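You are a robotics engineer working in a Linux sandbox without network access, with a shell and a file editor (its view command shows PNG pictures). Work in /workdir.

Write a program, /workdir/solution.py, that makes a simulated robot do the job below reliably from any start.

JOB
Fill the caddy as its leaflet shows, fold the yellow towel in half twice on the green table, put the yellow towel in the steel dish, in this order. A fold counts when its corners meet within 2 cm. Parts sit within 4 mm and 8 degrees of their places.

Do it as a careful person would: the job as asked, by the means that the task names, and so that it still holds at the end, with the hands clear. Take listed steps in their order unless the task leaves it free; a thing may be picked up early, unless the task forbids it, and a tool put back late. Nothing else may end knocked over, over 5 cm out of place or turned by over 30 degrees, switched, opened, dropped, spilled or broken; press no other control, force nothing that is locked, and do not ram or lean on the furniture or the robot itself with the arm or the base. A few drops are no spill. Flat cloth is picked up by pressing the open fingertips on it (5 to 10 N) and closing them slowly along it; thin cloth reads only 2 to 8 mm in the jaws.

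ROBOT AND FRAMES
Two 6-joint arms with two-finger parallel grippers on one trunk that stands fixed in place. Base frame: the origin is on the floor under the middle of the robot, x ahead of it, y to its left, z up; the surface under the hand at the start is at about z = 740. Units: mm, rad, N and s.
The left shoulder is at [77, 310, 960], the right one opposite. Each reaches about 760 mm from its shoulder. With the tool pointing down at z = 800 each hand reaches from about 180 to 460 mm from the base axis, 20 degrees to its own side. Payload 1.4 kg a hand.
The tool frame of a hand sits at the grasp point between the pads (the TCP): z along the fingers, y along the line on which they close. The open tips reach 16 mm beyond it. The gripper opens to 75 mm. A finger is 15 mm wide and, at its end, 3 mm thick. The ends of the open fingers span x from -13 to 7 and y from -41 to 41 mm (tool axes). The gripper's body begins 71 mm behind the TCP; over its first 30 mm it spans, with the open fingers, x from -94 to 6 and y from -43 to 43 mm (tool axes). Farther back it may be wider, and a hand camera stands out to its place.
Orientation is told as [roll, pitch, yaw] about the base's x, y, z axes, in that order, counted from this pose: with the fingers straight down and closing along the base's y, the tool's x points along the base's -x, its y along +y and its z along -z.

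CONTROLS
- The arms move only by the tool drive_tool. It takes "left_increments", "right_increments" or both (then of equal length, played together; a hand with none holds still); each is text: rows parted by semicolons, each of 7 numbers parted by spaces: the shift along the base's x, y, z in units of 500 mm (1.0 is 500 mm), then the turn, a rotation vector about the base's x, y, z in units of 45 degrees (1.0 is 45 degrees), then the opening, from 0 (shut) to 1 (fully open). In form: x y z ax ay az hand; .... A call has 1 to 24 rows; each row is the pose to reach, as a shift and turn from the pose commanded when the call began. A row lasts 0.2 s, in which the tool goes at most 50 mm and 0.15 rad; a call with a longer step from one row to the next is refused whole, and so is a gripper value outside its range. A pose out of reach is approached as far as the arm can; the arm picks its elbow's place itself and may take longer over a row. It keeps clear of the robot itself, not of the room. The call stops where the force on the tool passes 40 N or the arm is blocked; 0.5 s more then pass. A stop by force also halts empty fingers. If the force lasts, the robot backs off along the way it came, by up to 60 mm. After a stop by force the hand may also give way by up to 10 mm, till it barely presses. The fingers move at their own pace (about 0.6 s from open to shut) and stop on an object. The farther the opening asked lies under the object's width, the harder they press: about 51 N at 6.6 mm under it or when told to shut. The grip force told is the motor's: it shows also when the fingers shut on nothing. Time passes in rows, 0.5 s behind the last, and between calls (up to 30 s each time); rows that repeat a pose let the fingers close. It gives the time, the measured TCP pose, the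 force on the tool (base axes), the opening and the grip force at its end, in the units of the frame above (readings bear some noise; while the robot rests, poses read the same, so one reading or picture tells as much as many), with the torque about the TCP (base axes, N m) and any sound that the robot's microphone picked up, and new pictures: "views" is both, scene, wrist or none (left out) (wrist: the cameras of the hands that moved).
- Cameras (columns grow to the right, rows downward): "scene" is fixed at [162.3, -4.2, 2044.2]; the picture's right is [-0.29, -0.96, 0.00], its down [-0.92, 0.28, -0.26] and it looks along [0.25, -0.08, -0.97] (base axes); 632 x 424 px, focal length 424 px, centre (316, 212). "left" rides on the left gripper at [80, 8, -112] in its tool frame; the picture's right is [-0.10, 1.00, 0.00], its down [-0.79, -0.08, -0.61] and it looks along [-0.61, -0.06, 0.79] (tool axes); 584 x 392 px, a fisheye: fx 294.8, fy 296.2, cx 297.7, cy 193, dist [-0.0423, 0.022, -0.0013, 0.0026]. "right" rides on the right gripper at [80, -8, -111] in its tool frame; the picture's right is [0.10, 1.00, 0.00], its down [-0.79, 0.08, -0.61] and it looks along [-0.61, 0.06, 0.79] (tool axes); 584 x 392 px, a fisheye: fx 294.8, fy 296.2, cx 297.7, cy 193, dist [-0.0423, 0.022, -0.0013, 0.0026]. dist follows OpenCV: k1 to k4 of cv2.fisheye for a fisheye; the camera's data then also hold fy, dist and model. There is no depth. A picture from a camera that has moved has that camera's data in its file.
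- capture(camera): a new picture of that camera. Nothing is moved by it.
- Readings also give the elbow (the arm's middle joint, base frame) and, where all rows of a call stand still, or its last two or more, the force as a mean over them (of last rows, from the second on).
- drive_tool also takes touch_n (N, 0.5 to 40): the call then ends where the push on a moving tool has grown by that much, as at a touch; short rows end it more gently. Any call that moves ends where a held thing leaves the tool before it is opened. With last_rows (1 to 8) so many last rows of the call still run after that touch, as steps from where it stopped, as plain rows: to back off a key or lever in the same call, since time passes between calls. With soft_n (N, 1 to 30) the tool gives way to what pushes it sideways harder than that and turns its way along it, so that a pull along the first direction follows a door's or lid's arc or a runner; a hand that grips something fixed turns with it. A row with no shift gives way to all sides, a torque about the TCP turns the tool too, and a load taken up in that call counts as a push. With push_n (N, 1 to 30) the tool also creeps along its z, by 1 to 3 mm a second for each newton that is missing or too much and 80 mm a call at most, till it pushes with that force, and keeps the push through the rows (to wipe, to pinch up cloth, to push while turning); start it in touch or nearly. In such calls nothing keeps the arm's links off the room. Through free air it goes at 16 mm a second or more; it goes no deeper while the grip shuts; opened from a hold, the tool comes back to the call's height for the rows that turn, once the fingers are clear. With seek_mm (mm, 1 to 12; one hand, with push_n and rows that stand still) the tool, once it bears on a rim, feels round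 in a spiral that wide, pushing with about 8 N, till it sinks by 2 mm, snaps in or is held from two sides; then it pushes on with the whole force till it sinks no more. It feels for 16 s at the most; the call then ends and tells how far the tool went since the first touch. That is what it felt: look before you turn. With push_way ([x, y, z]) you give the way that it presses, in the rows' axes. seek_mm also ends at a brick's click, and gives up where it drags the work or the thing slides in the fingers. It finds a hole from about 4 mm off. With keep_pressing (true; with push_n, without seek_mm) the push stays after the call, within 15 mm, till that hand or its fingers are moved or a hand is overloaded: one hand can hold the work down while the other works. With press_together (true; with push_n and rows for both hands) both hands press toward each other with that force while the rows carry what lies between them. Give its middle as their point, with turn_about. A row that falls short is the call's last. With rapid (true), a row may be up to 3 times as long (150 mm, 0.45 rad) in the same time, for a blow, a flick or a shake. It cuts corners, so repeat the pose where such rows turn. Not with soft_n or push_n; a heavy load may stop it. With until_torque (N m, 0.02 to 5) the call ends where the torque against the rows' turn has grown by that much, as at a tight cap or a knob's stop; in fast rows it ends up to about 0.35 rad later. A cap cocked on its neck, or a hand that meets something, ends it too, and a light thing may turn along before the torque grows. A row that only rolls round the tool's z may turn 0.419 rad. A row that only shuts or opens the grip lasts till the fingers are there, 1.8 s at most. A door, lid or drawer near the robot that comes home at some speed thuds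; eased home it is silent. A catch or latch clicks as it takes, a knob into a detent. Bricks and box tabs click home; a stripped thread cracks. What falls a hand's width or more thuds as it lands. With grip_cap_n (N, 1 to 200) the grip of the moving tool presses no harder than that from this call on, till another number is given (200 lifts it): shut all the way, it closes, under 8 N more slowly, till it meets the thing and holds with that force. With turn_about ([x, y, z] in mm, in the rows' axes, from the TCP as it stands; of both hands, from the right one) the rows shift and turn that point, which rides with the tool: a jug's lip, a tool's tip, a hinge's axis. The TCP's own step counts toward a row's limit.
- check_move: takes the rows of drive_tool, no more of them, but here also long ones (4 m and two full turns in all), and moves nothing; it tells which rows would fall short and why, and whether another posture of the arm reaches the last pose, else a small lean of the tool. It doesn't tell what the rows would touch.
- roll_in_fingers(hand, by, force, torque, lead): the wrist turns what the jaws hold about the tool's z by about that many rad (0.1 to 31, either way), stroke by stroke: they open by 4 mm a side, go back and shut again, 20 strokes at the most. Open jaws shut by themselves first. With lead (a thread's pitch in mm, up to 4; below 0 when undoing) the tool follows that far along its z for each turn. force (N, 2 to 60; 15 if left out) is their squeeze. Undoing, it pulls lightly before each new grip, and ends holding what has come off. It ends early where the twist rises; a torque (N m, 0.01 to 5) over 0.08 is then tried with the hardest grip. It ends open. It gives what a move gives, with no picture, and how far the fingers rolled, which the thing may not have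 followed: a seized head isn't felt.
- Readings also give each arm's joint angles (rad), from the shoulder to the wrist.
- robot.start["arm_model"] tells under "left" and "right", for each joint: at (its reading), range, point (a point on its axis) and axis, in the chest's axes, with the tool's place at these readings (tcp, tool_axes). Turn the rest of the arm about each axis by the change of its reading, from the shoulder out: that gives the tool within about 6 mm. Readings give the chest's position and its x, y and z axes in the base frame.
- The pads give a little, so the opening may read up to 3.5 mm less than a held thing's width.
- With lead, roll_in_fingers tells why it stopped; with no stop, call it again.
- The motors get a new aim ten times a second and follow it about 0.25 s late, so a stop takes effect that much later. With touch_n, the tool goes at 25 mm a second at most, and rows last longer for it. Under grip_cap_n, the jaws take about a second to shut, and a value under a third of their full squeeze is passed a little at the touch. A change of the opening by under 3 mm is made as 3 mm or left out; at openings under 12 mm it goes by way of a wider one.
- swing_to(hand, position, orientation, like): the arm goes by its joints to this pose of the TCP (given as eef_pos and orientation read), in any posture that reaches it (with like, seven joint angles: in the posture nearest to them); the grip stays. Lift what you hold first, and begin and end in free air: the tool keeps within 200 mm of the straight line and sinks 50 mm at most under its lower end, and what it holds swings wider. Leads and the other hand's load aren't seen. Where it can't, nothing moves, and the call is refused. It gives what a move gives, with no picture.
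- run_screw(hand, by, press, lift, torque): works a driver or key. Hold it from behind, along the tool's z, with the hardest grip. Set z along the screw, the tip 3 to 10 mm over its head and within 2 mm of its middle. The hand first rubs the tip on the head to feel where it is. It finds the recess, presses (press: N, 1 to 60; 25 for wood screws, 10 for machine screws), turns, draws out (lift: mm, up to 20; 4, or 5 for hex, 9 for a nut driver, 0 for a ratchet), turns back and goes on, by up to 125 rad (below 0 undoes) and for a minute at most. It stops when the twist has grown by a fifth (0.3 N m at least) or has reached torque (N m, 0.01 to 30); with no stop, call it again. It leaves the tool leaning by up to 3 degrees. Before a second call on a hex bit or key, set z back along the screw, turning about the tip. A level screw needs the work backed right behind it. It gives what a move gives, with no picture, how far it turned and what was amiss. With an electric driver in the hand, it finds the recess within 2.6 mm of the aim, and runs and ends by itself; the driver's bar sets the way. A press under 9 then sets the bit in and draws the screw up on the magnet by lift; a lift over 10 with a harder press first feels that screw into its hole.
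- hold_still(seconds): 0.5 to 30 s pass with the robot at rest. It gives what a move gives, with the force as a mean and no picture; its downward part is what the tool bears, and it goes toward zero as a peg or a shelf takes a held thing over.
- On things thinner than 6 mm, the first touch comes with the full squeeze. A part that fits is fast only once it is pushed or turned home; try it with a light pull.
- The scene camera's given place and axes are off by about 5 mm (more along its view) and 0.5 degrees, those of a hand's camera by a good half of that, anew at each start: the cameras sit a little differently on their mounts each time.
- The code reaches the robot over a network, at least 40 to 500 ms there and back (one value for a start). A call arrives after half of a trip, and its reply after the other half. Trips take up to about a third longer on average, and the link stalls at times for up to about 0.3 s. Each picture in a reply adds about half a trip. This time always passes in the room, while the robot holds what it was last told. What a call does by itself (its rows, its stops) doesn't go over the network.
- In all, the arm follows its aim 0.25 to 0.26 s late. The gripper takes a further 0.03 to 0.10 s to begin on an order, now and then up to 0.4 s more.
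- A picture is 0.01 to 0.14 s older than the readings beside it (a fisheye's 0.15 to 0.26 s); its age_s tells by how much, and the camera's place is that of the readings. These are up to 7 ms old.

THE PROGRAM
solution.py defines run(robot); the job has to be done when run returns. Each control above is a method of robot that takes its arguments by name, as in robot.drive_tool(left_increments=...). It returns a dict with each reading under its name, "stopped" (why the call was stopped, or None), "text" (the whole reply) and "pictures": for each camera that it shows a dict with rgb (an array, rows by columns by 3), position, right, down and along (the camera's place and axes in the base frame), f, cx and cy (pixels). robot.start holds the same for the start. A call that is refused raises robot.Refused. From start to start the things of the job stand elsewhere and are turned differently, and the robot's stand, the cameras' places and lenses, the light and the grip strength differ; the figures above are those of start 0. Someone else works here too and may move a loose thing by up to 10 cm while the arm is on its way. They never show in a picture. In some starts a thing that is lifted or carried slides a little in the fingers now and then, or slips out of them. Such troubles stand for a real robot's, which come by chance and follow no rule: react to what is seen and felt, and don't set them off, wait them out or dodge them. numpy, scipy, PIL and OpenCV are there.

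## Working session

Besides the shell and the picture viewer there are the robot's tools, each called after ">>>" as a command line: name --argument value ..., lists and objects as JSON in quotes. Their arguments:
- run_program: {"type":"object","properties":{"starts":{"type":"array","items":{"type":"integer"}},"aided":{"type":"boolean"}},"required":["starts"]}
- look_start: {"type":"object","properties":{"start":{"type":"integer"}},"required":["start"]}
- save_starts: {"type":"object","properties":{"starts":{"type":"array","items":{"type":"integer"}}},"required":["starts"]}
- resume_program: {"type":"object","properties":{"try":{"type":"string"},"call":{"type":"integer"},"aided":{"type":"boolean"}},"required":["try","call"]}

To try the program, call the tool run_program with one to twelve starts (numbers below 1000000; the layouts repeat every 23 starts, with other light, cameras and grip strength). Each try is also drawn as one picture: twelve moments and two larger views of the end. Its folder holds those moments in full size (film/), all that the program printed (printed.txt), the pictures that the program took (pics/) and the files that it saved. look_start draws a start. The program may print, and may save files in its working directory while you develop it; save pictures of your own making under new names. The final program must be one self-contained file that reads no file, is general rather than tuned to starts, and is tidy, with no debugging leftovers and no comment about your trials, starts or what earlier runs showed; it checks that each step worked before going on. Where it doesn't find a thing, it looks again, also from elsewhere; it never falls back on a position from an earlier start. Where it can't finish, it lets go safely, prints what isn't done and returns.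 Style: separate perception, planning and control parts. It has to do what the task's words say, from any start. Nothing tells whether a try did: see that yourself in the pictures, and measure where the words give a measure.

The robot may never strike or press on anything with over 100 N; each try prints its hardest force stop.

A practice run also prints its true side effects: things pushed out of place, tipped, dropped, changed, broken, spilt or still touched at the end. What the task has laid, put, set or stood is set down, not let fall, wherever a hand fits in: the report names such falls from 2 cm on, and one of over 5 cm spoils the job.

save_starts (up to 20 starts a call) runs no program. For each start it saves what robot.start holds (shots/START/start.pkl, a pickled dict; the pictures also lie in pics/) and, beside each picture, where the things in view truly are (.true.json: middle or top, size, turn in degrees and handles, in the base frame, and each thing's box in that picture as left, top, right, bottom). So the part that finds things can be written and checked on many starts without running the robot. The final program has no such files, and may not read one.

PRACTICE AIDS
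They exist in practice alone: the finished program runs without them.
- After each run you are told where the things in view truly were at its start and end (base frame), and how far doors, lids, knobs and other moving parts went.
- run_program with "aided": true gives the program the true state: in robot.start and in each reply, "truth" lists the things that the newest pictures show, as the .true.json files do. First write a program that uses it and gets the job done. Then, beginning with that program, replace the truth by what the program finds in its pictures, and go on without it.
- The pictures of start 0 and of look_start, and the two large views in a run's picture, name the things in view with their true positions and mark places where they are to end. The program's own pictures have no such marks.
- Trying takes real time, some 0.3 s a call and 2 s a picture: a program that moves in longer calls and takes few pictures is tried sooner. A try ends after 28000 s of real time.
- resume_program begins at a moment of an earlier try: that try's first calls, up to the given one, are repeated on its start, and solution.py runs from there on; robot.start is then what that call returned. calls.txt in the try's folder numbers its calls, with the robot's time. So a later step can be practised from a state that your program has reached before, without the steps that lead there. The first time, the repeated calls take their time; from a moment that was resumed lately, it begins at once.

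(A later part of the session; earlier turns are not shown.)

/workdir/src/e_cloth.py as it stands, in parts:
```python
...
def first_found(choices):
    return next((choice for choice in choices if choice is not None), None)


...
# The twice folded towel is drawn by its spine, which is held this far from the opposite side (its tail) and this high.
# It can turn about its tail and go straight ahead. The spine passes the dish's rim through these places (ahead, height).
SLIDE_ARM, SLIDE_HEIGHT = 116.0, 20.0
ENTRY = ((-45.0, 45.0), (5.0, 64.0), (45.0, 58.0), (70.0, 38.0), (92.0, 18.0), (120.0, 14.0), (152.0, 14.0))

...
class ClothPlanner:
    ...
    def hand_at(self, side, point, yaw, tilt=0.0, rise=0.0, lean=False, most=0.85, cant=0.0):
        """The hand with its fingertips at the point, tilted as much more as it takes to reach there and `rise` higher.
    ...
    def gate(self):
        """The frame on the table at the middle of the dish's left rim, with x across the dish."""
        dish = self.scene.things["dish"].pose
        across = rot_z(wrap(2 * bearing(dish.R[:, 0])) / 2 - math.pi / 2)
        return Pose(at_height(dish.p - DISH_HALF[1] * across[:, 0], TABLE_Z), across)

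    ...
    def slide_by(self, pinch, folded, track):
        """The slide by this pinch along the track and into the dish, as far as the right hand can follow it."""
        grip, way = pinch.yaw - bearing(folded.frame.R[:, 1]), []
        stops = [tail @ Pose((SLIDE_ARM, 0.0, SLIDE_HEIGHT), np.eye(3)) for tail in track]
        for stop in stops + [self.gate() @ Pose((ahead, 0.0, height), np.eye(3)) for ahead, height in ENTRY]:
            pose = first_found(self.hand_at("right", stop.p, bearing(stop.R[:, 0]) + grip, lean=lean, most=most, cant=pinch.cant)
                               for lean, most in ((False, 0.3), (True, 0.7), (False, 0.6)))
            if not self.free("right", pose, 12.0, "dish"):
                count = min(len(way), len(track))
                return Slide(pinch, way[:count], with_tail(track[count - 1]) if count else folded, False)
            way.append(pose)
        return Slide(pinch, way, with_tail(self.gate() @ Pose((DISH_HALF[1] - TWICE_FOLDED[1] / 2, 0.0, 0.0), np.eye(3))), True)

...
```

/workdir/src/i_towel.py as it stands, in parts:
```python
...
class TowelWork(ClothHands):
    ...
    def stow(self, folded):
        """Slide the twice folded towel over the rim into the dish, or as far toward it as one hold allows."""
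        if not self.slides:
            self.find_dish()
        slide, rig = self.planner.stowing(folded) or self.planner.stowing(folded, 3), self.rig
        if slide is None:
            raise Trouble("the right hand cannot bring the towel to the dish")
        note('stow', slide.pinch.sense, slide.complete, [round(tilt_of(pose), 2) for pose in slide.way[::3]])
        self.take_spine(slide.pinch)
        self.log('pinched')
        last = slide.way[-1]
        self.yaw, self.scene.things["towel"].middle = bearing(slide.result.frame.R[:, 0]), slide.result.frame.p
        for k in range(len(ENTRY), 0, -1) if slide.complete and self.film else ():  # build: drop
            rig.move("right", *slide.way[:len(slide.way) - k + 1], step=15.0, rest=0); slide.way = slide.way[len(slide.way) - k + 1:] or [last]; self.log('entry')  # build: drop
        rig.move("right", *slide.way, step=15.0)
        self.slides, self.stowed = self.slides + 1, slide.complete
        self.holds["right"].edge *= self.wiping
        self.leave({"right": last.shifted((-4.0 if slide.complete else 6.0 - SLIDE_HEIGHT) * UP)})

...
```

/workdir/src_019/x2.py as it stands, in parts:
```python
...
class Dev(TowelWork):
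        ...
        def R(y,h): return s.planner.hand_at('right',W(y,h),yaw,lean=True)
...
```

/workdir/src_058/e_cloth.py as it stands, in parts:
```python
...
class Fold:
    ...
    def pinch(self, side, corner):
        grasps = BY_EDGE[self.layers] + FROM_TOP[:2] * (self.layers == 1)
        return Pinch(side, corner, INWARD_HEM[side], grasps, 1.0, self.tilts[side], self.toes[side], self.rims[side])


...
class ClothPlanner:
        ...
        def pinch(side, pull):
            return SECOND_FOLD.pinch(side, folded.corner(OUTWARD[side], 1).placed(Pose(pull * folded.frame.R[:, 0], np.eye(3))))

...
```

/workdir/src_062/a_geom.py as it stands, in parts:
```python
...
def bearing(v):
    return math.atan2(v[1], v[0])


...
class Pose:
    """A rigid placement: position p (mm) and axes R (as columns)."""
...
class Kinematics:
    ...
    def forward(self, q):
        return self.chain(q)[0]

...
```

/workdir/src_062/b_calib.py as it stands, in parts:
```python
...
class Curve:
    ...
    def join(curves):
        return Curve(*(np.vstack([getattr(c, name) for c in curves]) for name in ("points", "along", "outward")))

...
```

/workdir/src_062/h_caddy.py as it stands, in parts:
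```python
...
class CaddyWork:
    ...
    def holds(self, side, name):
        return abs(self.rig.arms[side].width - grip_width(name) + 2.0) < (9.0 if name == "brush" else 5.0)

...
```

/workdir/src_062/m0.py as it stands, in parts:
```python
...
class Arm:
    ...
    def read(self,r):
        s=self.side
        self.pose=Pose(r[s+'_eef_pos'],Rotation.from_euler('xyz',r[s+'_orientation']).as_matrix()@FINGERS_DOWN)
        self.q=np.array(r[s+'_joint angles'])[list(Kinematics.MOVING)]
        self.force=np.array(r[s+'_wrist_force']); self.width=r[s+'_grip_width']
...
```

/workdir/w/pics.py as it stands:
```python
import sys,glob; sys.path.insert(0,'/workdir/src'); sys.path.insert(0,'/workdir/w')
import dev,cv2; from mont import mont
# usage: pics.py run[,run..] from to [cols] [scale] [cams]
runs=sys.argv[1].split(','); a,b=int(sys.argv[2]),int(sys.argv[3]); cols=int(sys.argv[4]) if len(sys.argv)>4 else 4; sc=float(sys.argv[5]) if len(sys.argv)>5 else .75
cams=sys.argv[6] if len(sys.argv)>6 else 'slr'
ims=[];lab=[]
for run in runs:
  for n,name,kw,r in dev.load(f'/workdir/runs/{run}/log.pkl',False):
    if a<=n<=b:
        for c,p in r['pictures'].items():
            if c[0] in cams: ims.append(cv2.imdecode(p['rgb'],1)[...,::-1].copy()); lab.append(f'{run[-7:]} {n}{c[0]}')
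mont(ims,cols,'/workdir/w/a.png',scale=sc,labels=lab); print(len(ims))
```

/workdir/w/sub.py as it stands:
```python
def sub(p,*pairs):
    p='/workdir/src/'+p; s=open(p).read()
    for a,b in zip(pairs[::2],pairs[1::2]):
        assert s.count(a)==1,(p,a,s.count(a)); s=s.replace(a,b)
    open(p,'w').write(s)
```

```bash
cd /workdir; cat src/d_towel.py src/j_job.py src/x2.py src/x14.py
```

```text
from c_things import *  # build: drop

# ======================================================================================
# Perception: the towel
# ======================================================================================
CLOTH_Z = TABLE_Z + 3.0
TOWEL_WIDTH, TOWEL_LENGTH = 278.0, 385.0
ONCE_FOLDED, TWICE_FOLDED = np.array([200.0, 283.0]), np.array([202.0, 150.0])
LAYER = 6.0
FLAT_FLAW, BUNCHED_FLAW = 1.4, 4.0


def is_sheen(rgb):
    """The towel's paler colour where it is seen at a flat angle."""
    r, g, b = rgb[..., 0], rgb[..., 1], rgb[..., 2]
    return (r > 1.48 * b) & (r > 1.07 * g) & (r < 1.22 * g) & (r > 25)


def fit_line(points):
    """A point on the best straight line through the points, its direction and their scatter about it."""
    middle = points.mean(axis=0)
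    values, vectors = np.linalg.eigh((points - middle).T @ (points - middle) / len(points))
    direction = vectors[:, -1] * (np.sign(vectors[:, -1] @ (points[-1] - points[0])) or 1.0)
    return middle, direction, math.sqrt(max(values[-2], 0.0))


def crossing(first, second):
    """Where two level lines (point, direction) meet."""
    (p, u), (q, v) = first[:2], second[:2]
    return p + u * np.cross(q - p, v)[2] / (np.cross(u, v)[2] + 1e-9)


class Corner:
    """A corner of the outline; `ahead` leaves it anticlockwise along the outline and `behind` clockwise.

    With `under`, it is the corner of the uppermost layer, which lies on so many others.
    """

    def __init__(self, point, ahead, behind, flaw=0.0, index=0, under=0):
        self.point, self.ahead, self.behind, self.flaw, self.index, self.under = point, ahead, behind, flaw, index, under
        self.inward = unit(ahead + behind)

    def placed(self, pose):
        return Corner(pose.to_world(self.point), pose.R @ self.ahead, pose.R @ self.behind, self.flaw, self.index, self.under)

    def uppermost(self, view, under):
        """The corner of the uppermost layer here, as the view shows it."""
        frame = Pose(self.point, rot_z(bearing(self.inward) - math.pi / 4))
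        ends = layer_ends(view, frame, self.point[2] + LAYER * under, True)
        return Corner(self.point if ends is None else frame.to_world(ends), *frame.R.T[:2], under=under)


class Hem:
    """A short side of the towel that lies free between two corners, named as seen from outside the cloth.

    `flat` names the ends that lie flat; at the other one, if there is one, the cloth is bunched.
    """

    def __init__(self, left, right, flat=()):
        self.left, self.right, self.flat = left, right, list(flat)
        self.span, self.along = np.linalg.norm(right.point - left.point), unit(right.point - left.point)
        self.flaw = left.flaw + right.flaw + max(TOWEL_WIDTH - 10.0 - self.span, 0.0) / 25.0


class TowelMap:
    """The towel's outline on the table, put together from views."""

    STEP = 2.0

    def __init__(self, middle, half=450.0, cell=2.0, z=CLOTH_Z):
        self.grid, self.z = Grid(np.asarray(middle)[:2] - half, np.asarray(middle)[:2] + half, cell), z
        self.points = self.grid.points(z)
        self.rgb = np.full(self.points.shape, np.nan, np.float32)
        self.quality = np.zeros(self.grid.shape)
        self.bare = np.zeros(self.grid.shape, bool)
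        self.mask = self.bare.copy()
        self.outline = np.zeros((0, 3))
        self.eyes = []

    def add(self, view, hidden=None):
        rgb = view.colours(self.points)
        sight = view.camera.pose.p - self.points
        length = np.linalg.norm(sight, axis=-1)
        quality = np.where(np.isfinite(rgb[..., 0]), (sight[..., 2] / length) ** 3 * 300.0 / (length + 300.0), 0.0)
        if hidden is not None:
            quality[hidden(view.camera.pose.p, self.points)] = 0.0
        better = quality > self.quality
        self.rgb[better], self.quality[better] = rgb[better], quality[better]
        self.bare |= ndimage.binary_erosion(is_table(rgb) & (quality > 0.1))
        self.eyes.append(view.camera.pose.p)
        self._trace()

    def _trace(self):
        mask = ndimage.binary_closing((is_towel(self.rgb) | is_sheen(self.rgb)) & ~self.bare, iterations=2)
        labels, count = ndimage.label(ndimage.binary_opening(mask))
        sizes = np.bincount(labels.ravel())[1:] * self.grid.cell ** 2
        if count == 0 or sizes.max() < 1500.0:
            self.mask, self.outline = np.zeros_like(mask), np.zeros((0, 3))
            return
        self.mask = ndimage.binary_fill_holes(ndimage.binary_dilation(labels == sizes.argmax() + 1) & mask)
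        fine = cv2.resize(cv2.GaussianBlur(self.mask.astype(np.float32), (0, 0), 0.7), None, fx=2, fy=2)
        contours = cv2.findContours((fine > 0.42).astype(np.uint8), cv2.RETR_EXTERNAL, cv2.CHAIN_APPROX_NONE)[0]
        points = self.grid.place(max(contours, key=len)[:, 0, ::-1] / 2.0 - 0.25, self.z)
        points = ndimage.gaussian_filter1d(points, 1.0, axis=0, mode="wrap")
        points = points[::-1] if np.cross(points, np.roll(points, -1, axis=0))[:, 2].sum() < 0 else points
        run = np.concatenate([[0.0], np.cumsum(np.linalg.norm(np.diff(points, axis=0), axis=1))])
        self.outline = np.stack([np.interp(np.arange(0.0, run[-1], self.STEP), run, axis) for axis in points.T], 1)

    @property
    def area(self):
        return self.mask.sum() * self.grid.cell ** 2

    @property
    def middle(self):
        return self.points[self.mask].mean(axis=0)

    def doubtful(self, least=0.2):
        """Points of the outline next to which the table has not been seen well."""
        near = ndimage.minimum_filter(self.quality, 7)
        return self.outline[self.grid.lookup(near, self.outline) < least]

    def stretch(self, index, first, last):
        """The outline from `first` to `last` mm onward from the point with this index."""
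        steps = np.arange(round(first / self.STEP), round(last / self.STEP), 1 if last > first else -1)
        return self.outline[(index + steps) % len(self.outline)]

    def corners(self):
        """The outline's convex corners, those most like a flat, free corner of the cloth first."""
        if len(self.outline) < 60:
            return []
        ahead, behind = (np.roll(self.outline, k, axis=0) - self.outline for k in (-10, 10))
        angles = np.arctan2(np.cross(ahead, behind)[:, 2], np.sum(ahead * behind, axis=1)) % (2 * math.pi)
        peaks = (angles == ndimage.minimum_filter1d(angles, 17, mode="wrap")) & (angles < 2.5)
        shade = np.nan_to_num(self.rgb[..., 0])
        seen = ndimage.minimum_filter(self.quality, 5) > 0.05
        corners = []
        for index in np.flatnonzero(peaks):
            lines = [fit_line(self.stretch(index, sign * 6.0, sign * 46.0)) for sign in (1.0, -1.0)]
            point, angle = crossing(*lines), math.acos(np.clip(lines[0][1] @ lines[1][1], -1.0, 1.0))
            blunt = np.linalg.norm(self.stretch(index, -10.0, 10.0) - point, axis=1).min()
            point = point if blunt < 8.0 else self.outline[index]
            patch = point + np.array([a * lines[0][1] + b * lines[1][1]
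                                      for a in range(7, 46, 4) for b in range(7, 46, 4) if a + b < 62])
            tones = self.grid.lookup(shade, patch)
            flaw = ((angle - math.pi / 2) / 0.3) ** 2 + (max(blunt - 2.0, 0.0) / 3.0) ** 2
            flaw += (lines[0][2] ** 2 + lines[1][2] ** 2) / 1.2 ** 2 + (tones.std() / (tones.mean() + 1) / 0.1) ** 2
            if self.grid.lookup(seen, self.stretch(index, -20.0, 20.0)).min() > 0.5:
                corners.append(Corner(point, lines[0][1], lines[1][1], math.sqrt(flaw), index))
        return sorted(corners, key=lambda corner: corner.flaw)

    def tips(self):
        """The corners by how likely they are the cloth's own: in a heap, those stand out farthest."""
        return sorted(self.corners(), key=lambda corner: corner.flaw - min(np.linalg.norm(corner.point - self.middle), 165.0) / 10.0)

    def corner_near(self, point, reach=30.0):
        near = [corner for corner in self.corners() if np.linalg.norm((corner.point - point)[:2]) < reach]
        return near[0] if near else None

    def edge_near(self, frame, reach=30.0):
        """The frame, shifted along its x onto the outline; or None."""
        seen = self.outline[self.grid.lookup(ndimage.minimum_filter(self.quality, 5), self.outline) > 0.05]
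        x, y, _ = frame.to_local(seen).T
        near = x[(np.abs(y) < 15.0) & (np.abs(x) < reach)]
        return frame.shifted(np.median(near) * frame.R[:, 0]) if len(near) > 4 else None

    def hem_end(self, held, hem):
        """The corner whose hem, "ahead" or "behind", runs straight to a hand that holds its other end; or None."""
        for corner in self.corners():
            toward = at_height(held - corner.point, 0.0)
            if corner.flaw < 3.5 and 185.0 < np.linalg.norm(toward) < TOWEL_WIDTH + 8.0 and getattr(corner, hem) @ unit(toward) > 0.85:
                return corner
        return None

    def straight_run(self, corner, sign):
        """How far the outline runs on from the corner, ahead (1) or behind (-1), without a bend."""
        points = self.stretch(corner.index, 0.0, sign * 420.0)
        chords = line_of_sight(points[0], points[10:])[0]
        turned = np.sum(chords[:-12] * line_of_sight(points[10:-12], points[22:])[0], axis=1) < 0.87
        return self.STEP * (14 + np.argmax([*turned, True]))

    def hems(self, left_at=None):
        """The stretches of the outline that are short sides of the towel, the flattest first.

        `left_at` tells where a corner has just been left, which may be too bunched to show as one.
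        """
        hems, shade = [], np.nan_to_num(self.rgb[..., 0])
        for left, right in itertools.permutations([corner for corner in self.corners() if corner.flaw < 5.0], 2):
            hem, run = Hem(left, right), self.STEP * ((right.index - left.index) % len(self.outline))
            if not -55.0 < hem.span - TOWEL_WIDTH < 12.0 or run > 1.1 * hem.span:
                continue
            edge, inward = self.stretch(left.index, 16.0, run - 16.0), np.cross(UP, hem.along)
            border = self.grid.lookup(shade, edge[:, None] + np.outer((8.0, 14.0, 20.0, 26.0), inward))
            for end, strip, along in (("left", border[:-35], left.ahead), ("right", border[35:], -right.behind)):
                if getattr(hem, end).flaw < FLAT_FLAW and along @ hem.along > 0.92 and strip.std() < 0.08 * strip.mean():
                    hem.flat.append(end)
            if hem.flat and np.abs((edge - left.point) @ inward).max() < 20.0:
                hems.append(hem)
        for end, along in (("left", "ahead"), ("right", "behind")) if left_at is not None and not hems else ():
            corner = self.hem_end(left_at, along)
            if corner is not None and corner.flaw < FLAT_FLAW:
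                bunch = Corner(corner.point + (TOWEL_WIDTH - 20.0) * unit(left_at - corner.point), UP, UP, BUNCHED_FLAW)
                hems.append(Hem(corner, bunch, [end]) if end == "left" else Hem(bunch, corner, [end]))
        return sorted(hems, key=lambda hem: (-len(hem.flat), hem.flaw))

    def rectangle(self, yaw=0.0):
        """The rectangle that fits the outline's sides, with its x axis near this yaw."""
        turn = math.radians(cv2.minAreaRect(self.outline[:, :2].astype(np.float32))[2])
        frame = Pose(self.middle, rot_z(yaw + wrap(4 * (turn - yaw)) / 4))
        for _ in range(2):
            local = frame.to_local(self.outline)[:, :2]
            scaled = (local - (local.max(axis=0) + local.min(axis=0)) / 2) / np.ptp(local, axis=0)
            sides = [(sign * scaled[:, axis] > 0.25) & (np.abs(scaled[:, 1 - axis]) < 0.4)
                     for axis in (0, 1) for sign in (-1, 1)]
            slopes = [np.polyfit(local[side, 1 - k // 2], local[side, k // 2], 1)[0] for k, side in enumerate(sides)]
            low, high = np.reshape([np.median(local[side, k // 2]) for k, side in enumerate(sides)], (2, 2)).T
            frame = frame @ Pose((*(low + high) / 2, 0.0), rot_z(np.mean(slopes * np.array([-1, -1, 1, 1]))))
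        return Rectangle(frame, high - low, np.abs(np.max(np.abs(frame.to_local(self.outline)[:, :2]) - (high - low) / 2, axis=1)))


class Rectangle:
    """The folded towel's frame and size, and how far its outline strays from that."""

    def __init__(self, frame, size, strays=0.0):
        self.frame, self.size, self.stray = frame, size, float(np.quantile(strays, 0.95))

    def corner_frame(self, x, y):
        """The frame at a corner (x and y are 1 or -1) whose axes run inward along the sides."""
        return self.frame @ Pose((x * self.size[0] / 2, y * self.size[1] / 2, 0.0), np.diag([-x, -y, 1.0]))

    def corner(self, x, y, under=0):
        frame = self.corner_frame(x, y)
        return Corner(frame.p, *frame.R.T[:2][::int(x * y)], under=under)

    def corners(self):
        return [self.corner(x, y) for x, y in ((-1, 1), (-1, -1), (1, -1), (1, 1))]

    def fits(self, size, slack=0.0):
        """Whether the outline is that of a towel folded to this size."""
        return self.stray < 14.0 + slack and np.abs(self.size - size).max() < 16.0 + slack


def layer_ends(view, corner, z, uppermost, near=15.0, start=65.0):
    """Where the uppermost layer, or else the cloth as a whole, ends at this corner frame; None if that is not seen.

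    Lines are followed outward from within the cloth: a layer's edge shows as a sudden fall in brightness.
    """
    run, depths = np.arange(start, -30.0, -0.5), np.array([near, near, 0.0])
    for axis, spread in ((0, 30.0), (1, 30.0), (0, 14.0), (1, 14.0)):
        lines = depths[1 - axis] + np.linspace(4.0, 4.0 + spread, 12)
        rgb = view.colours(at_height(corner.p, z) + lines[:, None, None] * corner.R[:, 1 - axis]
                           + run[:, None] * corner.R[:, axis])
        shade = ndimage.gaussian_filter(np.log(rgb[..., 0] + rgb[..., 1] + 10.0), 0.7)
        ends = (rgb[..., 0] < 1.35 * rgb[..., 2])[:, 3:-2] | uppermost & (shade[:, :-5] - shade[:, 5:] > 0.13)
        if ends.any(axis=1).mean() < 0.7:
            return None
        depths[axis] = np.median(run[ends.argmax(axis=1)][ends.any(axis=1)]) - (2.0 if uppermost else 1.0)
    return depths


class Heap(Thing):
    """The towel as something to keep clear of: a mound over its outline."""

    def __init__(self, towel):
        self.grid, self.middle = towel.grid, towel.middle
        self.gaps = towel.grid.cell * (ndimage.distance_transform_edt(~towel.mask)
                                       - ndimage.distance_transform_edt(towel.mask))

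    def distance(self, points):
        gaps, heights = self.grid.lookup(self.gaps, points, 200.0), np.asarray(points)[..., 2] - TABLE_Z
        return np.maximum(np.maximum(gaps + 8.0, heights - 55.0), 0.7 * (gaps + heights))

    def hides(self, eye, points):
        rays = line_of_sight(eye, points)[0]
        return np.any([self.distance(points - back * rays) < -3.0 for back in (10.0, 25.0, 40.0)], axis=0)
from i_towel import *  # build: drop

# ======================================================================================
# The job
# ======================================================================================


class Job:
    def __init__(self, robot):
        self.operator = Operator(robot)
        self.caddy, self.towel = CaddyWork(self.operator), TowelWork(self.operator)

    def look_round(self):
        for _ in STATION_SHIFTS:
            self.operator.survey()
            missing = {"caddy", "dish", "towel"} - set(self.operator.scene.things)
            if not missing:
                return
        raise Trouble(f"the {' and the '.join(sorted(missing))} cannot be found")

    def do(self):
        self.look_round()
        self.caddy.fill()
        berth = self.towel.planner.caddy_berth()
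        if self.operator.calibration.caddy.p[1] < berth:
            self.caddy.slide_to(berth)
        self.towel.finish()

    def clear_hands(self):
        """Put down whatever the hands hold and take them out of the way."""
        steps = [functools.partial(self.caddy.set_down, side, load.name) for side, load in self.operator.loads.items() if load]
        for step in (*steps, self.towel.let_go, *(functools.partial(self.operator.park, side) for side in SIDES)):
            try:
                step()
            except Trouble as trouble:
                print(f"While clearing the hands, {trouble}.")

    def undone(self):
        steps = [f"put the {name} in the caddy" for name in SEATS if name not in self.operator.scene.seated]
        steps += ["fold the towel once", "fold the towel a second time"][self.towel.folds:]
        return steps + ["put the towel in the dish"] * (not self.towel.stowed)


def run(robot):
    job = Job(robot)
    try:
        job.do()
    except Trouble as trouble:
        print(f"Giving up: {trouble}.")
    job.clear_hands()
    print(f"Not done: {', '.join(job.undone())}." if job.undone() else "Done.")
"""dev-only: towel experiments"""
from j_job import *
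import j_job
from x1 import ticket,save,resume,tow
import dev,pickle,os,traceback
def top(op,M,tag):
    c=np.array(op.rig.robot.truth['yellow towel']['own_corners']); n=op.rig.robot.n
    im=np.nan_to_num(M.rgb).clip(0,255).astype(np.uint8)[::-1,::-1,::-1].copy(); px=lambda q:(int(M.grid.shape[1]-1-M.grid.cells(q)[1]),int(M.grid.shape[0]-1-M.grid.cells(q)[0]))
    for i,q in enumerate(c): cv2.circle(im,px(q),1,(0,0,255),-1); cv2.putText(im,str(i),(px(q)[0]+(-12,4,4,-12)[i],px(q)[1]+(12,-3,12,-3)[i]),0,.35,(0,0,255),1)
    for q in M.corners()[:5] if tag!='rect' else (): cv2.putText(im,'%.1f'%q.flaw,(px(q.point-30*q.inward)[0]-10,px(q.point-30*q.inward)[1]+4),0,.4,(255,255,255),1)
    o=px(M.middle) if M.area else (130,130); o=np.clip(o,130,M.grid.shape[0]-130); cv2.imwrite(f'top_{n:03d}_{tag}.png',im[o[1]-130:o[1]+130,o[0]-130:o[0]+130]); pickle.dump((M.grid,M.rgb,M.quality,M.bare,c),open(f'map_{n:03d}.pkl','wb'))
def stack(c,yaw=0.):
    """corner offsets in a frame of this yaw, lowest first"""
    c=np.array(c); i=lambda v:str(np.round(v).astype(int).tolist()).replace(' ',''); R=rot_z(-yaw)
    if distance.pdist(c[:,:2]).max()<120:
        k=np.argsort(c[:,2]); c=c[k]; return 'four '+''.join(map(str,k))+i(c[0])+' '+' '.join(i(R@(q-c[0])) for q in c[1:])+' max %.0f'%distance.pdist(c[:,:2]).max()
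    out=[]
    for pair in sorted(((0,1),(2,3)),key=lambda p:-(R@c[p[0]])[1]):
        a,b=sorted(c[list(pair)],key=lambda q:q[2]); out.append(i(a)+i(R@(b-a)))
    return 'pairs '+' '.join(out)
CAP=[560]
class Capped(Exception): pass
class Dev(TowelWork):
    yaw=0.; slides=0; wiping=-1.; film=False; eyes=('right',)
    def corners(s): return s.rig.robot.truth['yellow towel']['own_corners']
    def st(s): return stack(s.corners(),s.yaw)
    def log(s,tag,shoot=True):
        if shoot:
            for k in s.eyes: s.rig.picture(k)
        t=s.rig.robot.truth['yellow towel']
        note(tag,s.st(),'' if t['call']==s.rig.robot.n else 'OLD','tips',*[s.rig.hand(k).to_world(19*UP).round() for k in s.holds],*(['dish',next((np.round(v[:2]) for k,v in s.rig.robot.truth['steel dish'].items() if k in('centre','top','top_centre')),list(s.rig.robot.truth['steel dish']))] if s.folds==2 else []))
    def log_map(s,M,tag,*more):
        top(s.operator,M,tag); note(tag,s.st() if tag=='rect' else np.array(s.corners()).astype(int)[:,:2].tolist(),*more)
    def lift(s,site): s.yaw=bearing(site.R[:,0]); super().lift(site)
    def advance(s):
        if s.rig.robot.n>CAP[0]+(60 if s.folds==2 else 0) and not s.stowed: raise Capped()
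        save(s.operator,'r%03d'%s.rig.robot.n,s); print('round',s.rig.robot.n,s.folds,s.st() if s.folds else '')
        return super().advance()
    def fold_again(s,page):
        super().fold_again(page); note('==',s.st())
        for k,(x,y,z,yaw,cant) in enumerate(((35,-10,85,0.,.35),(60,30,110,0.,0.))):
            P=s.planner.hand_at('right',page.base.to_world((x,y,z)),s.yaw+yaw,cant=cant)
            if P: s.rig.move('right',P,opening=75.); s.log('extra%d'%k)
def wedge(op):
    pose=op.scene.things['leaflet'].pose; slope=unit((LEAFLET_HEIGHT,0.,LEAFLET_HALF[0]))
    op.scene.things['leaflet']=Block(pose,[slope,slope*(-1,1,1),(0,1,0),(0,-1,0),UP],[LEAFLET_HALF[0]*slope[0]]*2+[LEAFLET_HALF[1]]*2+[LEAFLET_HEIGHT])
def guard(T,f):
    try: f()
    except Trouble as e: print('TROUBLE',e,T.rig.robot.n,T.st()); note('TROUBLE',e)
class DevCaddy(CaddyWork):
    def fill(s):
        try: super().fill()
        except Trouble as e:
            print('CADDY FAILED',e); note('CADDY FAILED',e); save(s.operator,'failed')
            for side,load in s.operator.loads.items():
                if load: s.set_down(side,load.name)
        save(s.operator,'caddy')
def main(robot):
    j_job.TowelWork=Dev; j_job.CaddyWork=DevCaddy; robot=dev.Recorder(robot)
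    try: j_job.run(robot)
    except Capped: print('CAPPED')
    except Exception: print(traceback.format_exc()[-900:]); note(traceback.format_exc())
    print(robot.n,stack(robot.truth['yellow towel']['own_corners']))
"""dev-only: strokes"""
from x2 import *
def stroke(T,f,floor,move,force,at=(30.,40.),opening=12.,yaw=None):
    rig,C=T.rig,T.planner; fr=f.corner_frame(-1,-1); p=at_height(fr.to_world((*at,0.)),floor+21.)
    yaw=wrap(2*bearing(f.frame.R[:,0]))/2
    P=C.hand_at('right',p,yaw,rise=45.); T.operator.go('right',P.shifted(45*UP),opening,ignore=('towel','dish'))
    T.press({'right':P},force); T.log('pressed'); d=f.frame.R@np.array([*move,0.])
    rig.nudge({'right':np.r_[d,0,0,0]},step=5.,rest=2); T.log('moved'); T.lift_off({'right':P.shifted(d)}); T.log('stroked %s %s'%(move,force))
def stow_all(T):
    for k in range(3):
        if T.stowed: break
        T.advance()
    M=T.find_towel(); f=M.rectangle(T.yaw); T.log_map(M,'rect',f.frame.p,f.size,f.stray); print('IN',T.st()); return f
```

```bash
cd /workdir; sed -n 288,330p src/e_cloth.py; cat w/d.sh; cat solution.py; grep -n "def hand_axes" -A12 src/*.py
```

```text
            last = down and len(way) == len(path) - 1
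            point = at_height(point + rot_z(turn) @ grasp, CLOTH_Z + (0.0 if last else height))
            level = self.hand_at(pinch.side, point, pinch.yaw + turn, rise=45.0, most=0.7) if last else None
            way.append(level or self.hand_at(pinch.side, point, pinch.yaw + turn, rise=45.0, lean=True, most=0.7))
            if not self.free(pinch.side, way[-1], pinch.opening):
                return None
        return way

    def drag_by(self, pinch, path, inwards, down=True):
        """The drag by this pinch along the path, with the cloth about toward `inwards` from the corner; or None."""
        turns = np.unwrap([0.0] + [bearing(inward) - bearing(pinch.corner.inward) for inward in inwards])[1:]
        shares = np.arange(1, len(path) + 1) / len(path)
        first = self.pinch_hand(pinch)
        for slack in (0.0, 0.3, -0.3, 0.6, -0.6, 0.9, -0.9) if first is not None else ():
            way = self.drag_way(pinch, path, turns * np.minimum(3.0 * shares, 1.0) + slack * shares, down)
            if way is not None:
                return Drag(pinch, way, abs(slack) + 2.0 * tilt_of(first) + tilt_of(way[-1]) + 3.0 * abs(way[-1].R[2, 1]))
        return None

    def drag(self, sides, corner, hem, path, inwards):
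        """The best drag of the corner along the path, or None. A pinch across `hem` leaves the cloth flatter."""
        drags = [self.drag_by(Pinch(side, corner, across, grasps_for(corner), sense), path, inwards)
                 for side, across, sense in itertools.product(sides, ("ahead", "behind"), (1.0, -1.0))]
        return min(filter(None, drags), key=lambda drag: drag.cost + 0.7 * (drag.pinch.hem != hem), default=None)

    def stretch(self, towel, corner, turns):
        """The best drag that draws the corner out of the heap, so that its short hem straightens; or None.

        The pull is turned by one of these angles from the way straight out, away from the side on which that hem lies.
        """
        hem, sign = ("ahead", -1.0) if towel.straight_run(corner, -1.0) > TOWEL_WIDTH + 20.0 else ("behind", 1.0)
        away = unit(corner.point - towel.middle)
        anchor = corner.point - 160.0 * (rot_z(0.7 * sign) @ away)
        choices = []
        for turn, length in itertools.product(turns, (150.0, 175.0, 200.0, 220.0, 240.0)):
            end = corner.point + length * (rot_z(sign * turn) @ away)
            span, back = np.linalg.norm(end - anchor), unit(anchor - end)
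            room = self.room(np.linspace(end, end + min(span, TOWEL_WIDTH) * back, 12)).min()
            reach = min(np.linalg.norm((end - kinematics.base)[:2]) for kinematics in self.space.kinematics.values())
            merit = min(span, 365.0) + 1.5 * min(room, 45.0) - 25.0 * abs(turn - 1.25) - 0.4 * max(reach - 580.0, 0.0)
            if room > 5.0 and reach < 670.0 and span > 325.0:
                choices.append((merit - 0.02 * length, end, rot_z(-sign * math.pi / 4) @ back))
        for side, (_, end, inward) in itertools.product(SIDES[::-1], sorted(choices, key=lambda choice: -choice[0])[:10]):
#!/bin/bash
# last run's dbg, compact
r=$(ls -d /workdir/runs/* | tail -1); sed 's/array//g; s/  */ /g' $r/dbg.txt | grep -v "saved\|renew" | cut -c1-170; python /workdir/w/pics.py $(basename $r) 0 9999 ${1:-4} ${2:-0.75} ${3:-right}
import sys; sys.path.insert(0,'/workdir/src')
from x14 import *
def run(robot):
    op,T=resume(robot,'/workdir/runs/062_start67/state_r334.pkl'); T.film=True; T.wiping=0.; op.park('left')
    guard(T,lambda: stow_all(T)); print('END',T.st())
src/a_geom.py:61:def hand_axes(yaw, tilt=0.0, lean=0.0):
src/a_geom.py-62-    """Tool axes: fingers down, camera looking along `yaw`, tips tilted that way and leant to its left."""
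src/a_geom.py-63-    return rot_z(yaw) @ rot((lean, 0.0, 0.0)) @ rot((0.0, -tilt, 0.0)) @ FINGERS_DOWN
src/a_geom.py-64-
src/a_geom.py-65-
src/a_geom.py-66-class Pose:
src/a_geom.py-67-    """A rigid placement: position p (mm) and axes R (as columns)."""
src/a_geom.py-68-
src/a_geom.py-69-    def __init__(self, p, R):
src/a_geom.py-70-        self.p = np.array(p, float)
src/a_geom.py-71-        self.R = np.array(R, float)
src/a_geom.py-72-
src/a_geom.py-73-    def __matmul__(self, other):
```

```bash
cd /workdir; python - <<'E'
import sys; sys.path.insert(0,'w')
from sub import sub
sub('e_cloth.py',
'''# It can turn about its tail and go straight ahead. The spine passes the dish's rim through these places (ahead, height).
SLIDE_ARM, SLIDE_HEIGHT = 116.0, 20.0
ENTRY = ((-45.0, 45.0), (5.0, 64.0), (45.0, 58.0), (70.0, 38.0), (92.0, 18.0), (120.0, 14.0), (152.0, 14.0))''',
'''# It can turn about its tail and go straight ahead. The spine passes the dish's rim through these stops (ahead, height, lean):
# the hand leans back by as much as the tail droops, else the outer layers would creep forward.
SLIDE_ARM, SLIDE_HEIGHT = 116.0, 20.0
ENTRY = ((-45.0, 45.0, 0.45), (5.0, 64.0, 0.75), (45.0, 58.0, 0.8), (70.0, 38.0, 0.8), (95.0, 20.0, 0.8), (128.0, 15.0, 0.7),
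         (152.0, 14.0, 0.0))''',
'''        stops = [tail @ Pose((SLIDE_ARM, 0.0, SLIDE_HEIGHT), np.eye(3)) for tail in track]
        for stop in stops + [self.gate() @ Pose((ahead, 0.0, height), np.eye(3)) for ahead, height in ENTRY]:
            pose = first_found(self.hand_at("right", stop.p, bearing(stop.R[:, 0]) + grip, lean=lean, most=most, cant=pinch.cant)
''','''        stops = [(tail @ Pose((SLIDE_ARM, 0.0, SLIDE_HEIGHT), np.eye(3)), 0.0) for tail in track]
        for stop, back in stops + [(self.gate() @ Pose((ahead, 0.0, height), np.eye(3)), back) for ahead, height, back in ENTRY]:
            cant = pinch.cant - np.sign(pinch.cant) * back
            pose = first_found(self.hand_at("right", stop.p, bearing(stop.R[:, 0]) + grip, lean=lean, most=most, cant=cant)
''')
sub('i_towel.py','''        self.holds["right"].edge *= self.wiping
''','''        self.holds["right"].edge = 0.0
''')
E
cat /tmp/rp/t1.py; cd /tmp/rp; time python t1.py 2>&1 | tail -20
```

```text
import sys; sys.path[:0]=['/workdir/src','/workdir/w']
from x2 import *
import pickle,time
op,n,truth,T=pickle.load(open('/workdir/runs/062_start67/state_r334.pkl','rb'))
print(truth['steel dish'])
C=T.planner; d0=op.scene.things['dish']; cal=op.scene.calibration; t0=cal.table; l0=op.scene.things['leaflet']; print(l0.pose.p,t0.p)
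for dx,dy in ((0,0),(50,0),(0,-50),(0,150),(-100,-100),(-50,50),(-100,0),(0,50),(50,100),(0,-100),(0,100),(-50,0)):
    s=np.array([dx,dy,0.]); op.scene.things['dish']=Block.box(Pose(np.array([395,-535,755.])+s,d0.pose.R),DISH_HALF); type(cal).table=t0.shifted(s)
    import copy; l=copy.copy(l0); l.pose=l0.pose.shifted(s); op.scene.things['leaflet']=l
    for c in ((400,-115,0),(425,-150,.15),(390,-90,-.15)):
        f=Rectangle(Pose((c[0]+min(dx,0)*.3+max(dx,0)*.5,max(c[1],-535+dy+107+95),743),rot_z(c[2])),TWICE_FOLDED); out=[]; t=time.time()
        for k in range(4):
            sl=C.stowing(f)
            if sl is None: out.append(None); break
            last=sl.way[-1]; yaw=bearing(f.frame.R[:,0])+bearing(-last.R[:,0])-sl.pinch.yaw
            out.append((sl.pinch.sense,len(sl.way),round(max(map(tilt_of,sl.way)),2),last.p[:2].round().tolist(),round(wrap(yaw),1)))
            if sl.complete: out.append('ok'); break
            f=Rectangle(Pose(at_height(last.to_world(19*UP)-41*heading(yaw+math.pi/2),743),rot_z(yaw)),TWICE_FOLDED)
        print(dx,dy,str(out).replace('np.float64',''),round(time.time()-t,1))
-50 50 [(1.0, 32, 0.61, [341.0, -532.0], (3.1)), 'ok'] 0.2
-50 50 [(1.0, 28, 0.61, [343.0, -533.0], (3.1)), 'ok'] 0.1
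-100 0 [(1.0, 30, 0.61, [292.0, -583.0], (3.1)), 'ok'] 0.1
-100 0 [(1.0, 33, 0.61, [291.0, -582.0], (3.1)), 'ok'] 0.2
-100 0 [(1.0, 31, 0.61, [293.0, -583.0], (3.1)), 'ok'] 0.1
0 50 [(1.0, 27, 0.61, [392.0, -533.0], (3.1)), 'ok'] 0.2
0 50 [(1.0, 28, 0.61, [391.0, -532.0], (3.1)), 'ok'] 0.2
0 50 [(1.0, 25, 0.61, [393.0, -533.0], (3.1)), 'ok'] 0.1
50 100 [(1.0, 25, 0.61, [442.0, -483.0], (3.1)), 'ok'] 0.2
50 100 [(1.0, 30, 0.62, [441.0, -482.0], (3.1)), 'ok'] 0.2
50 100 [(1.0, 26, 0.61, [442.0, -483.0], (3.1)), 'ok'] 0.2
0 -100 [(1.0, 33, 0.61, [388.0, -681.0], (3.1)), 'ok'] 0.2
0 -100 [(1.0, 32, 0.61, [388.0, -680.0], (3.1)), 'ok'] 0.2
0 -100 [(1.0, 32, 0.61, [387.0, -682.0], (3.0)), 'ok'] 0.1
0 100 [(1.0, 26, 0.61, [392.0, -483.0], (3.1)), 'ok'] 0.2
0 100 [(1.0, 30, 0.61, [391.0, -482.0], (3.1)), 'ok'] 0.2
0 100 [(1.0, 25, 0.61, [393.0, -483.0], (3.1)), 'ok'] 0.2
-50 0 [(1.0, 29, 0.61, [342.0, -583.0], (3.1)), 'ok'] 0.2
-50 0 [(1.0, 32, 0.61, [341.0, -582.0], (3.1)), 'ok'] 0.2
-50 0 [(1.0, 30, 0.61, [343.0, -583.0], (3.1)), 'ok'] 0.1
real	0m7.553s
user	0m7.070s
sys	0m0.200s
```

>>> resume_program --try "062_start67" --call 334 --aided true

```text
start 67: the program ran to its end; ended at 629 s after 52 calls; force stops 0; side effects: none; picture: runs/074_start67/film.png
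truly, at the start (base frame, mm): wooden caddy middle [292.0, 138.0, 752.0], turned -81.0 degrees; lather bowl middle [388.0, 316.0, 761.0], turned 86.0 degrees; lather brush middle [448.0, 121.0, 785.0], turned 49.0 degrees; wax stick middle [407.0, 28.0, 768.0], turned 94.0 degrees; aftershave flask middle [590.0, 125.0, 785.0], turned 165.0 degrees; talc shaker middle [536.0, 60.0, 777.0], turned -19.0 degrees; beard oil middle [608.0, 265.0, 772.0], turned -174.0 degrees; soap cake middle [510.0, 186.0, 753.0], turned -7.0 degrees; bowl lid middle [531.0, 268.0, 753.0], turned -59.0 degrees; yellow towel middle [463.0, -144.0, 759.0], its own corners [[495.0, -80.0, 743.0], [361.0, -169.0, 752.0], [439.0, -304.0, 743.0], [578.0, -139.0, 745.0]], 33% lying open; green table top [560.0, -150.0, 740.0], turned -90.0 degrees; steel dish top [395.0, -535.0, 744.0], turned -90.0 degrees; steel dish middle [395.0, -535.0, 755.0], turned -90.0 degrees
truly, at the end (base frame, mm): wooden caddy middle [299.0, 266.0, 752.0], turned -91.0 degrees; lather bowl middle [288.0, 332.0, 768.0], turned 42.0 degrees; lather brush middle [319.0, 269.0, 792.0], turned 16.0 degrees; wax stick middle [270.0, 270.0, 775.0], turned 106.0 degrees; aftershave flask middle [316.0, 223.0, 792.0], turned 139.0 degrees; talc shaker middle [281.0, 180.0, 784.0], turned -50.0 degrees; beard oil middle [264.0, 226.0, 779.0], turned 103.0 degrees; bowl lid middle [288.0, 332.0, 796.0], turned -91.0 degrees; yellow towel middle [400.0, -528.0, 756.0], its own corners [[509.0, -507.0, 771.0], [515.0, -498.0, 757.0], [504.0, -494.0, 752.0], [506.0, -494.0, 747.0]], 26% lying open; green table top [560.0, -150.0, 740.0], turned -90.0 degrees; steel dish top [395.0, -535.0, 744.0], turned -90.0 degrees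; steel dish middle [395.0, -535.0, 755.0], turned -90.0 degrees; label feeder middle [441.0, 830.0, 777.0], turned -90.0 degrees
round 335 2 four 3210[296,-189,744] [6,-4,3] [2,-4,9] [8,10,24] max 15
IN four 3210[506,-494,747] [2,0,5] [-9,4,10] [-3,13,24] max 14
END four 3210[506,-494,747] [2,0,5] [-9,4,10] [-3,13,24] max 14
```

```bash
cd /workdir; w/d.sh 4 0.6 right
```

```text
338 rect four 3210[296,-189,744] [6,-4,3] [2,-4,9] [8,10,24] max 15 2 (([ 384.8, -122. , 743. ]), -0.03, ([200.2, 149. ]), 3)
344 dish [ 383.5 -537. 755. ] [ 383.6 -537.4 755. ]
344 stow 1.0 True [0.35, 0.19, 0.19, 0.2, 0.19, 0.19, 0.19, 0.19, 0.61, 0.51]
347 edge right [-0.2 -6.6 0. ]
352 pinch right 52.0 10.0 tilt 13.84 width 8.4
354 pinched four 3210[292,-168,744] [5,-6,3] [-4,-2,7] [2,11,23] max 17 tips [374. -88. 761.] dish [ 395. -535.]
358 entry four 3210[509,-330,744] [4,-7,3] [-5,-1,7] [1,10,22] max 17 tips [ 390. -380. 785.] dish [ 395. -535.]
361 entry four 3210[499,-377,743] [4,-7,4] [-6,-2,8] [-1,1,24] max 11 tips [ 388. -430. 802.] dish [ 395. -535.]
364 entry four 3210[505,-422,774] [2,1,6] [-8,9,8] [-7,18,17] max 19 tips [ 386. -469. 798.] dish [ 395. -535.]
367 entry four 3210[503,-444,747] [1,0,6] [-9,5,8] [-8,13,24] max 16 tips [ 386. -494. 778.] dish [ 395. -535.]
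370 entry four 3210[504,-459,747] [1,0,5] [-10,5,10] [-6,11,24] max 13 tips [ 387. -520. 766.] dish [ 395. -535.]
373 entry four 3210[502,-498,747] [2,-1,5] [-9,4,10] [-5,11,24] max 14 tips [ 384. -558. 765.] dish [ 395. -535.]
376 entry four 3210[503,-515,747] [2,0,5] [-9,5,10] [-3,14,23] max 15 tips [ 382. -582. 760.] dish [ 395. -535.]
386 rect four 3210[506,-494,747] [2,0,5] [-9,4,10] [-3,13,24] max 14 [ 390.2 -534.5 750. ] [211.1 143.7] 6.08
14
```

View /workdir/w/a.png

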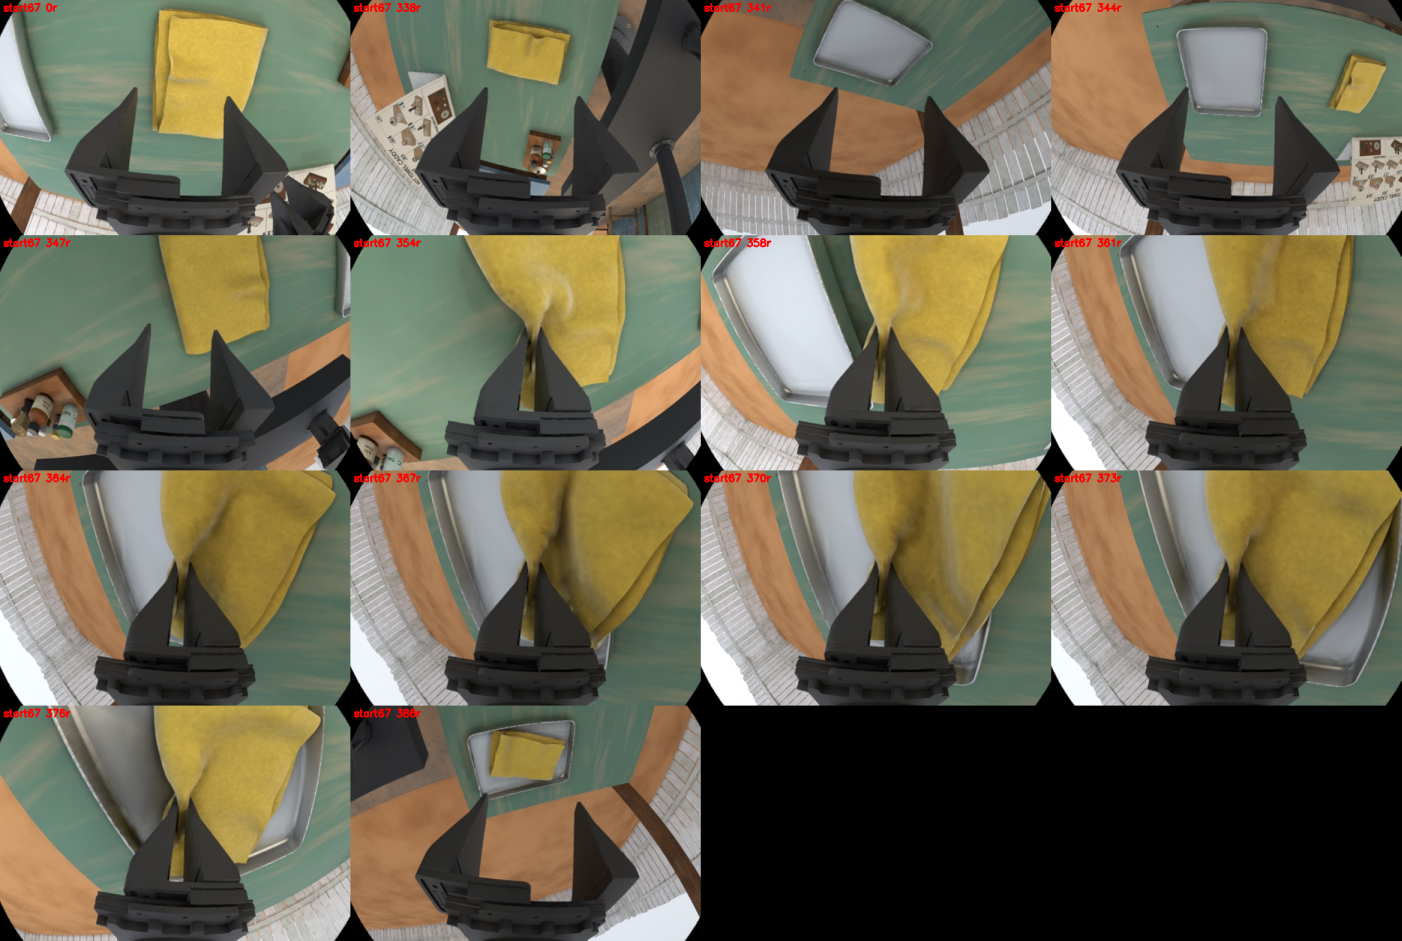

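```bash
cd /workdir; python - <<'E'
import sys; sys.path.insert(0,'w')
from sub import sub
s=open('src/i_towel.py').read()
s=''.join(l for l in s.splitlines(True) if not ('# build: drop' in l and ('ENTRY' in l or "'entry'" in l)))
open('src/i_towel.py','w').write(s)
E
cat w/tops.py; cat w/sp.py; for s in 58 59 60 61 62 63 64 65 66 67 68 69; do echo "== $s"; sed 's/array//g; s/  */ /g' runs/062_start$s/dbg.txt | grep -E "^[0-9]+ (drag|pair|haul|TROUBLE|site)" | awk '{printf "%s:%s%s ", $1,$2,($2=="drag"?(($NF=="None")?"":"+P"):"")} END{print ""}'; done
```

```text
import sys,glob; sys.path.insert(0,'/workdir/w'); from mont import mont
import numpy as np
runs=sorted(glob.glob(f'/workdir/runs/{sys.argv[1]}*')); sc=float(sys.argv[2]) if len(sys.argv)>2 else .75
F=[sorted(glob.glob(r+'/top_*.png')) for r in runs]; n=max(map(len,F)); ims=[];lab=[]
for r,f in zip(runs,F):
    ims+=f+[np.zeros((9,9,3),np.uint8)]*(n-len(f)); lab+=[r.split('start')[-1]+' '+x.split('top_')[-1][:-4] for x in f]+['']*(n-len(f))
cols=n*max(1,int(1900/(260*sc*n))) if n*260*sc<1900 else int(1900/(260*sc))
mont(ims,cols,'/workdir/w/a.png',scale=sc,labels=lab)
"""offline spreading plans on saved maps: sp.py RUNGLOB [afresh]"""
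import sys,os,glob,time; sys.path.insert(0,'/workdir/w'); sys.path.insert(0,'/workdir/src'); os.makedirs('/tmp/rp',exist_ok=True); os.chdir('/tmp/rp')
from x2 import *
def loadmap(p):
    g,rgb,q,bare,c=pickle.load(open(p,'rb')); M=TowelMap.__new__(TowelMap); M.grid,M.z,M.rgb,M.quality,M.bare=g,CLOTH_Z,rgb,q,bare; M.points=g.points(CLOTH_Z); M.eyes=[]; M._trace(); return M,c
def loadop(run,n=None):
    fs=sorted(glob.glob(f'{run}/state_r*.pkl')); fs=[f for f in fs if n is None or int(f[-7:-4])<=n]
    if fs: return pickle.load(open(fs[-1],'rb'))[0]
    op=pickle.load(open(f'{run}/state_caddy.pkl','rb'))[0]; wedge(op); C=ClothPlanner(op.space); y=C.caddy_berth(); cal=op.calibration
    if y>cal.caddy.p[1]: cal.state[cal.CADDY][1]=y; op.scene.follow_caddy()
    return op
I=lambda p:np.round(p[:2]).astype(int).tolist()
def tell(m,C):
    if m is None: return 'NONE'
    if isinstance(m,Haul): return f'haul {m.side}'
    if isinstance(m,Pair):
        s=C.flat_site(m.stances); return 'pair '+' '.join(f'{I(p.corner.point)} y{p.yaw:.1f}' for p in m.pinches.values())+f' site {s and (I(s[0].p),s[1][-1][0])}'
    return f"{'tug' if m.partner is not None else 'drag'} {m.pinch.side} {I(m.pinch.corner.point)}->{I(m.way[-1].p)} n{len(m.way)}"
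if __name__=='__main__':
  for run in sorted(glob.glob('/workdir/runs/'+sys.argv[1])):
    for p in sorted(glob.glob(run+'/top_*_hems.png'))[:int(sys.argv[2])]:
        n=int(p.split('top_')[1][:3]); M,c=loadmap(f'{run}/map_{n:03d}.pkl'); op=loadop(run,n); C=ClothPlanner(op.space); op.scene.things['towel']=Heap(M); op.space.arms={}; t=time.time()
        print(run[-7:],n,'area %.2f'%(M.area/278/385),'hems',[(I(h.left.point),I(h.right.point),''.join(f[0] for f in h.flat)) for h in M.hems()],tell(first_found(C.spreading_moves(M,None,False)),C),'%.0fs'%(time.time()-t),flush=True)
== 58
177:drag 202:drag 232:drag+P 254:site 334:TROUBLE 434:TROUBLE 446:TROUBLE 455:TROUBLE 464:TROUBLE 473:TROUBLE 482:TROUBLE 491:TROUBLE 503:TROUBLE 512:TROUBLE 521:TROUBLE 530:TROUBLE 539:TROUBLE 
== 59
170:haul 187:drag 209:drag 230:drag+P 242:TROUBLE 252:drag 273:pair 282:TROUBLE 291:pair 328:haul 347:drag 369:drag 390:drag 411:drag 433:drag 455:haul 472:pair 484:TROUBLE 495:pair 499:TROUBLE 506:pair 547:drag 
== 60
197:drag 219:drag 242:drag 271:drag 299:pair 316:TROUBLE 333:pair 351:TROUBLE 368:drag 399:pair 417:TROUBLE 434:pair 452:TROUBLE 469:haul 485:pair 488:TROUBLE 494:pair 512:TROUBLE 523:drag 526:TROUBLE 532:drag 561:pair 579:TROUBLE 
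== 61
178:drag 201:pair 244:drag 266:drag 269:TROUBLE 275:haul 294:drag 316:haul 334:pair 337:TROUBLE 343:pair 386:drag 410:drag 435:pair 477:drag+P 497:site 
== 62
78:TROUBLE 181:drag 206:drag 209:TROUBLE 215:pair 218:TROUBLE 224:pair 227:TROUBLE 233:haul 249:drag 269:drag 293:pair 332:drag+P 355:site 380:drag+P 403:site 492:TROUBLE 594:TROUBLE 603:TROUBLE 612:TROUBLE 615:TROUBLE 
== 63
184:drag 208:drag 234:pair 276:drag+P 298:site 378:TROUBLE 403:TROUBLE 409:TROUBLE 415:TROUBLE 421:TROUBLE 427:TROUBLE 433:TROUBLE 439:TROUBLE 445:TROUBLE 451:TROUBLE 457:TROUBLE 463:TROUBLE 469:TROUBLE 475:TROUBLE 
== 64
161:drag 185:drag 209:drag 234:drag+P 251:TROUBLE 261:pair 303:drag 328:drag 355:drag 377:drag+P 400:site 468:site 587:TROUBLE 625:TROUBLE 
== 65
161:drag 186:drag 207:drag+P 230:site 
== 66
172:drag 196:drag 219:drag+P 241:site 295:site 
== 67
180:drag 204:drag 231:drag+P 254:site 
== 68
185:drag 210:pair 221:TROUBLE 232:haul 248:drag 272:drag 297:drag+P 318:site 342:drag+P 364:site 
== 69
93:TROUBLE 183:drag 208:drag 233:drag 258:haul 274:drag 298:pair 309:TROUBLE 320:pair 362:drag 386:pair 398:TROUBLE 412:drag 433:haul 449:haul 465:drag 487:drag 508:pair 520:TROUBLE 531:haul 546:pair 
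```

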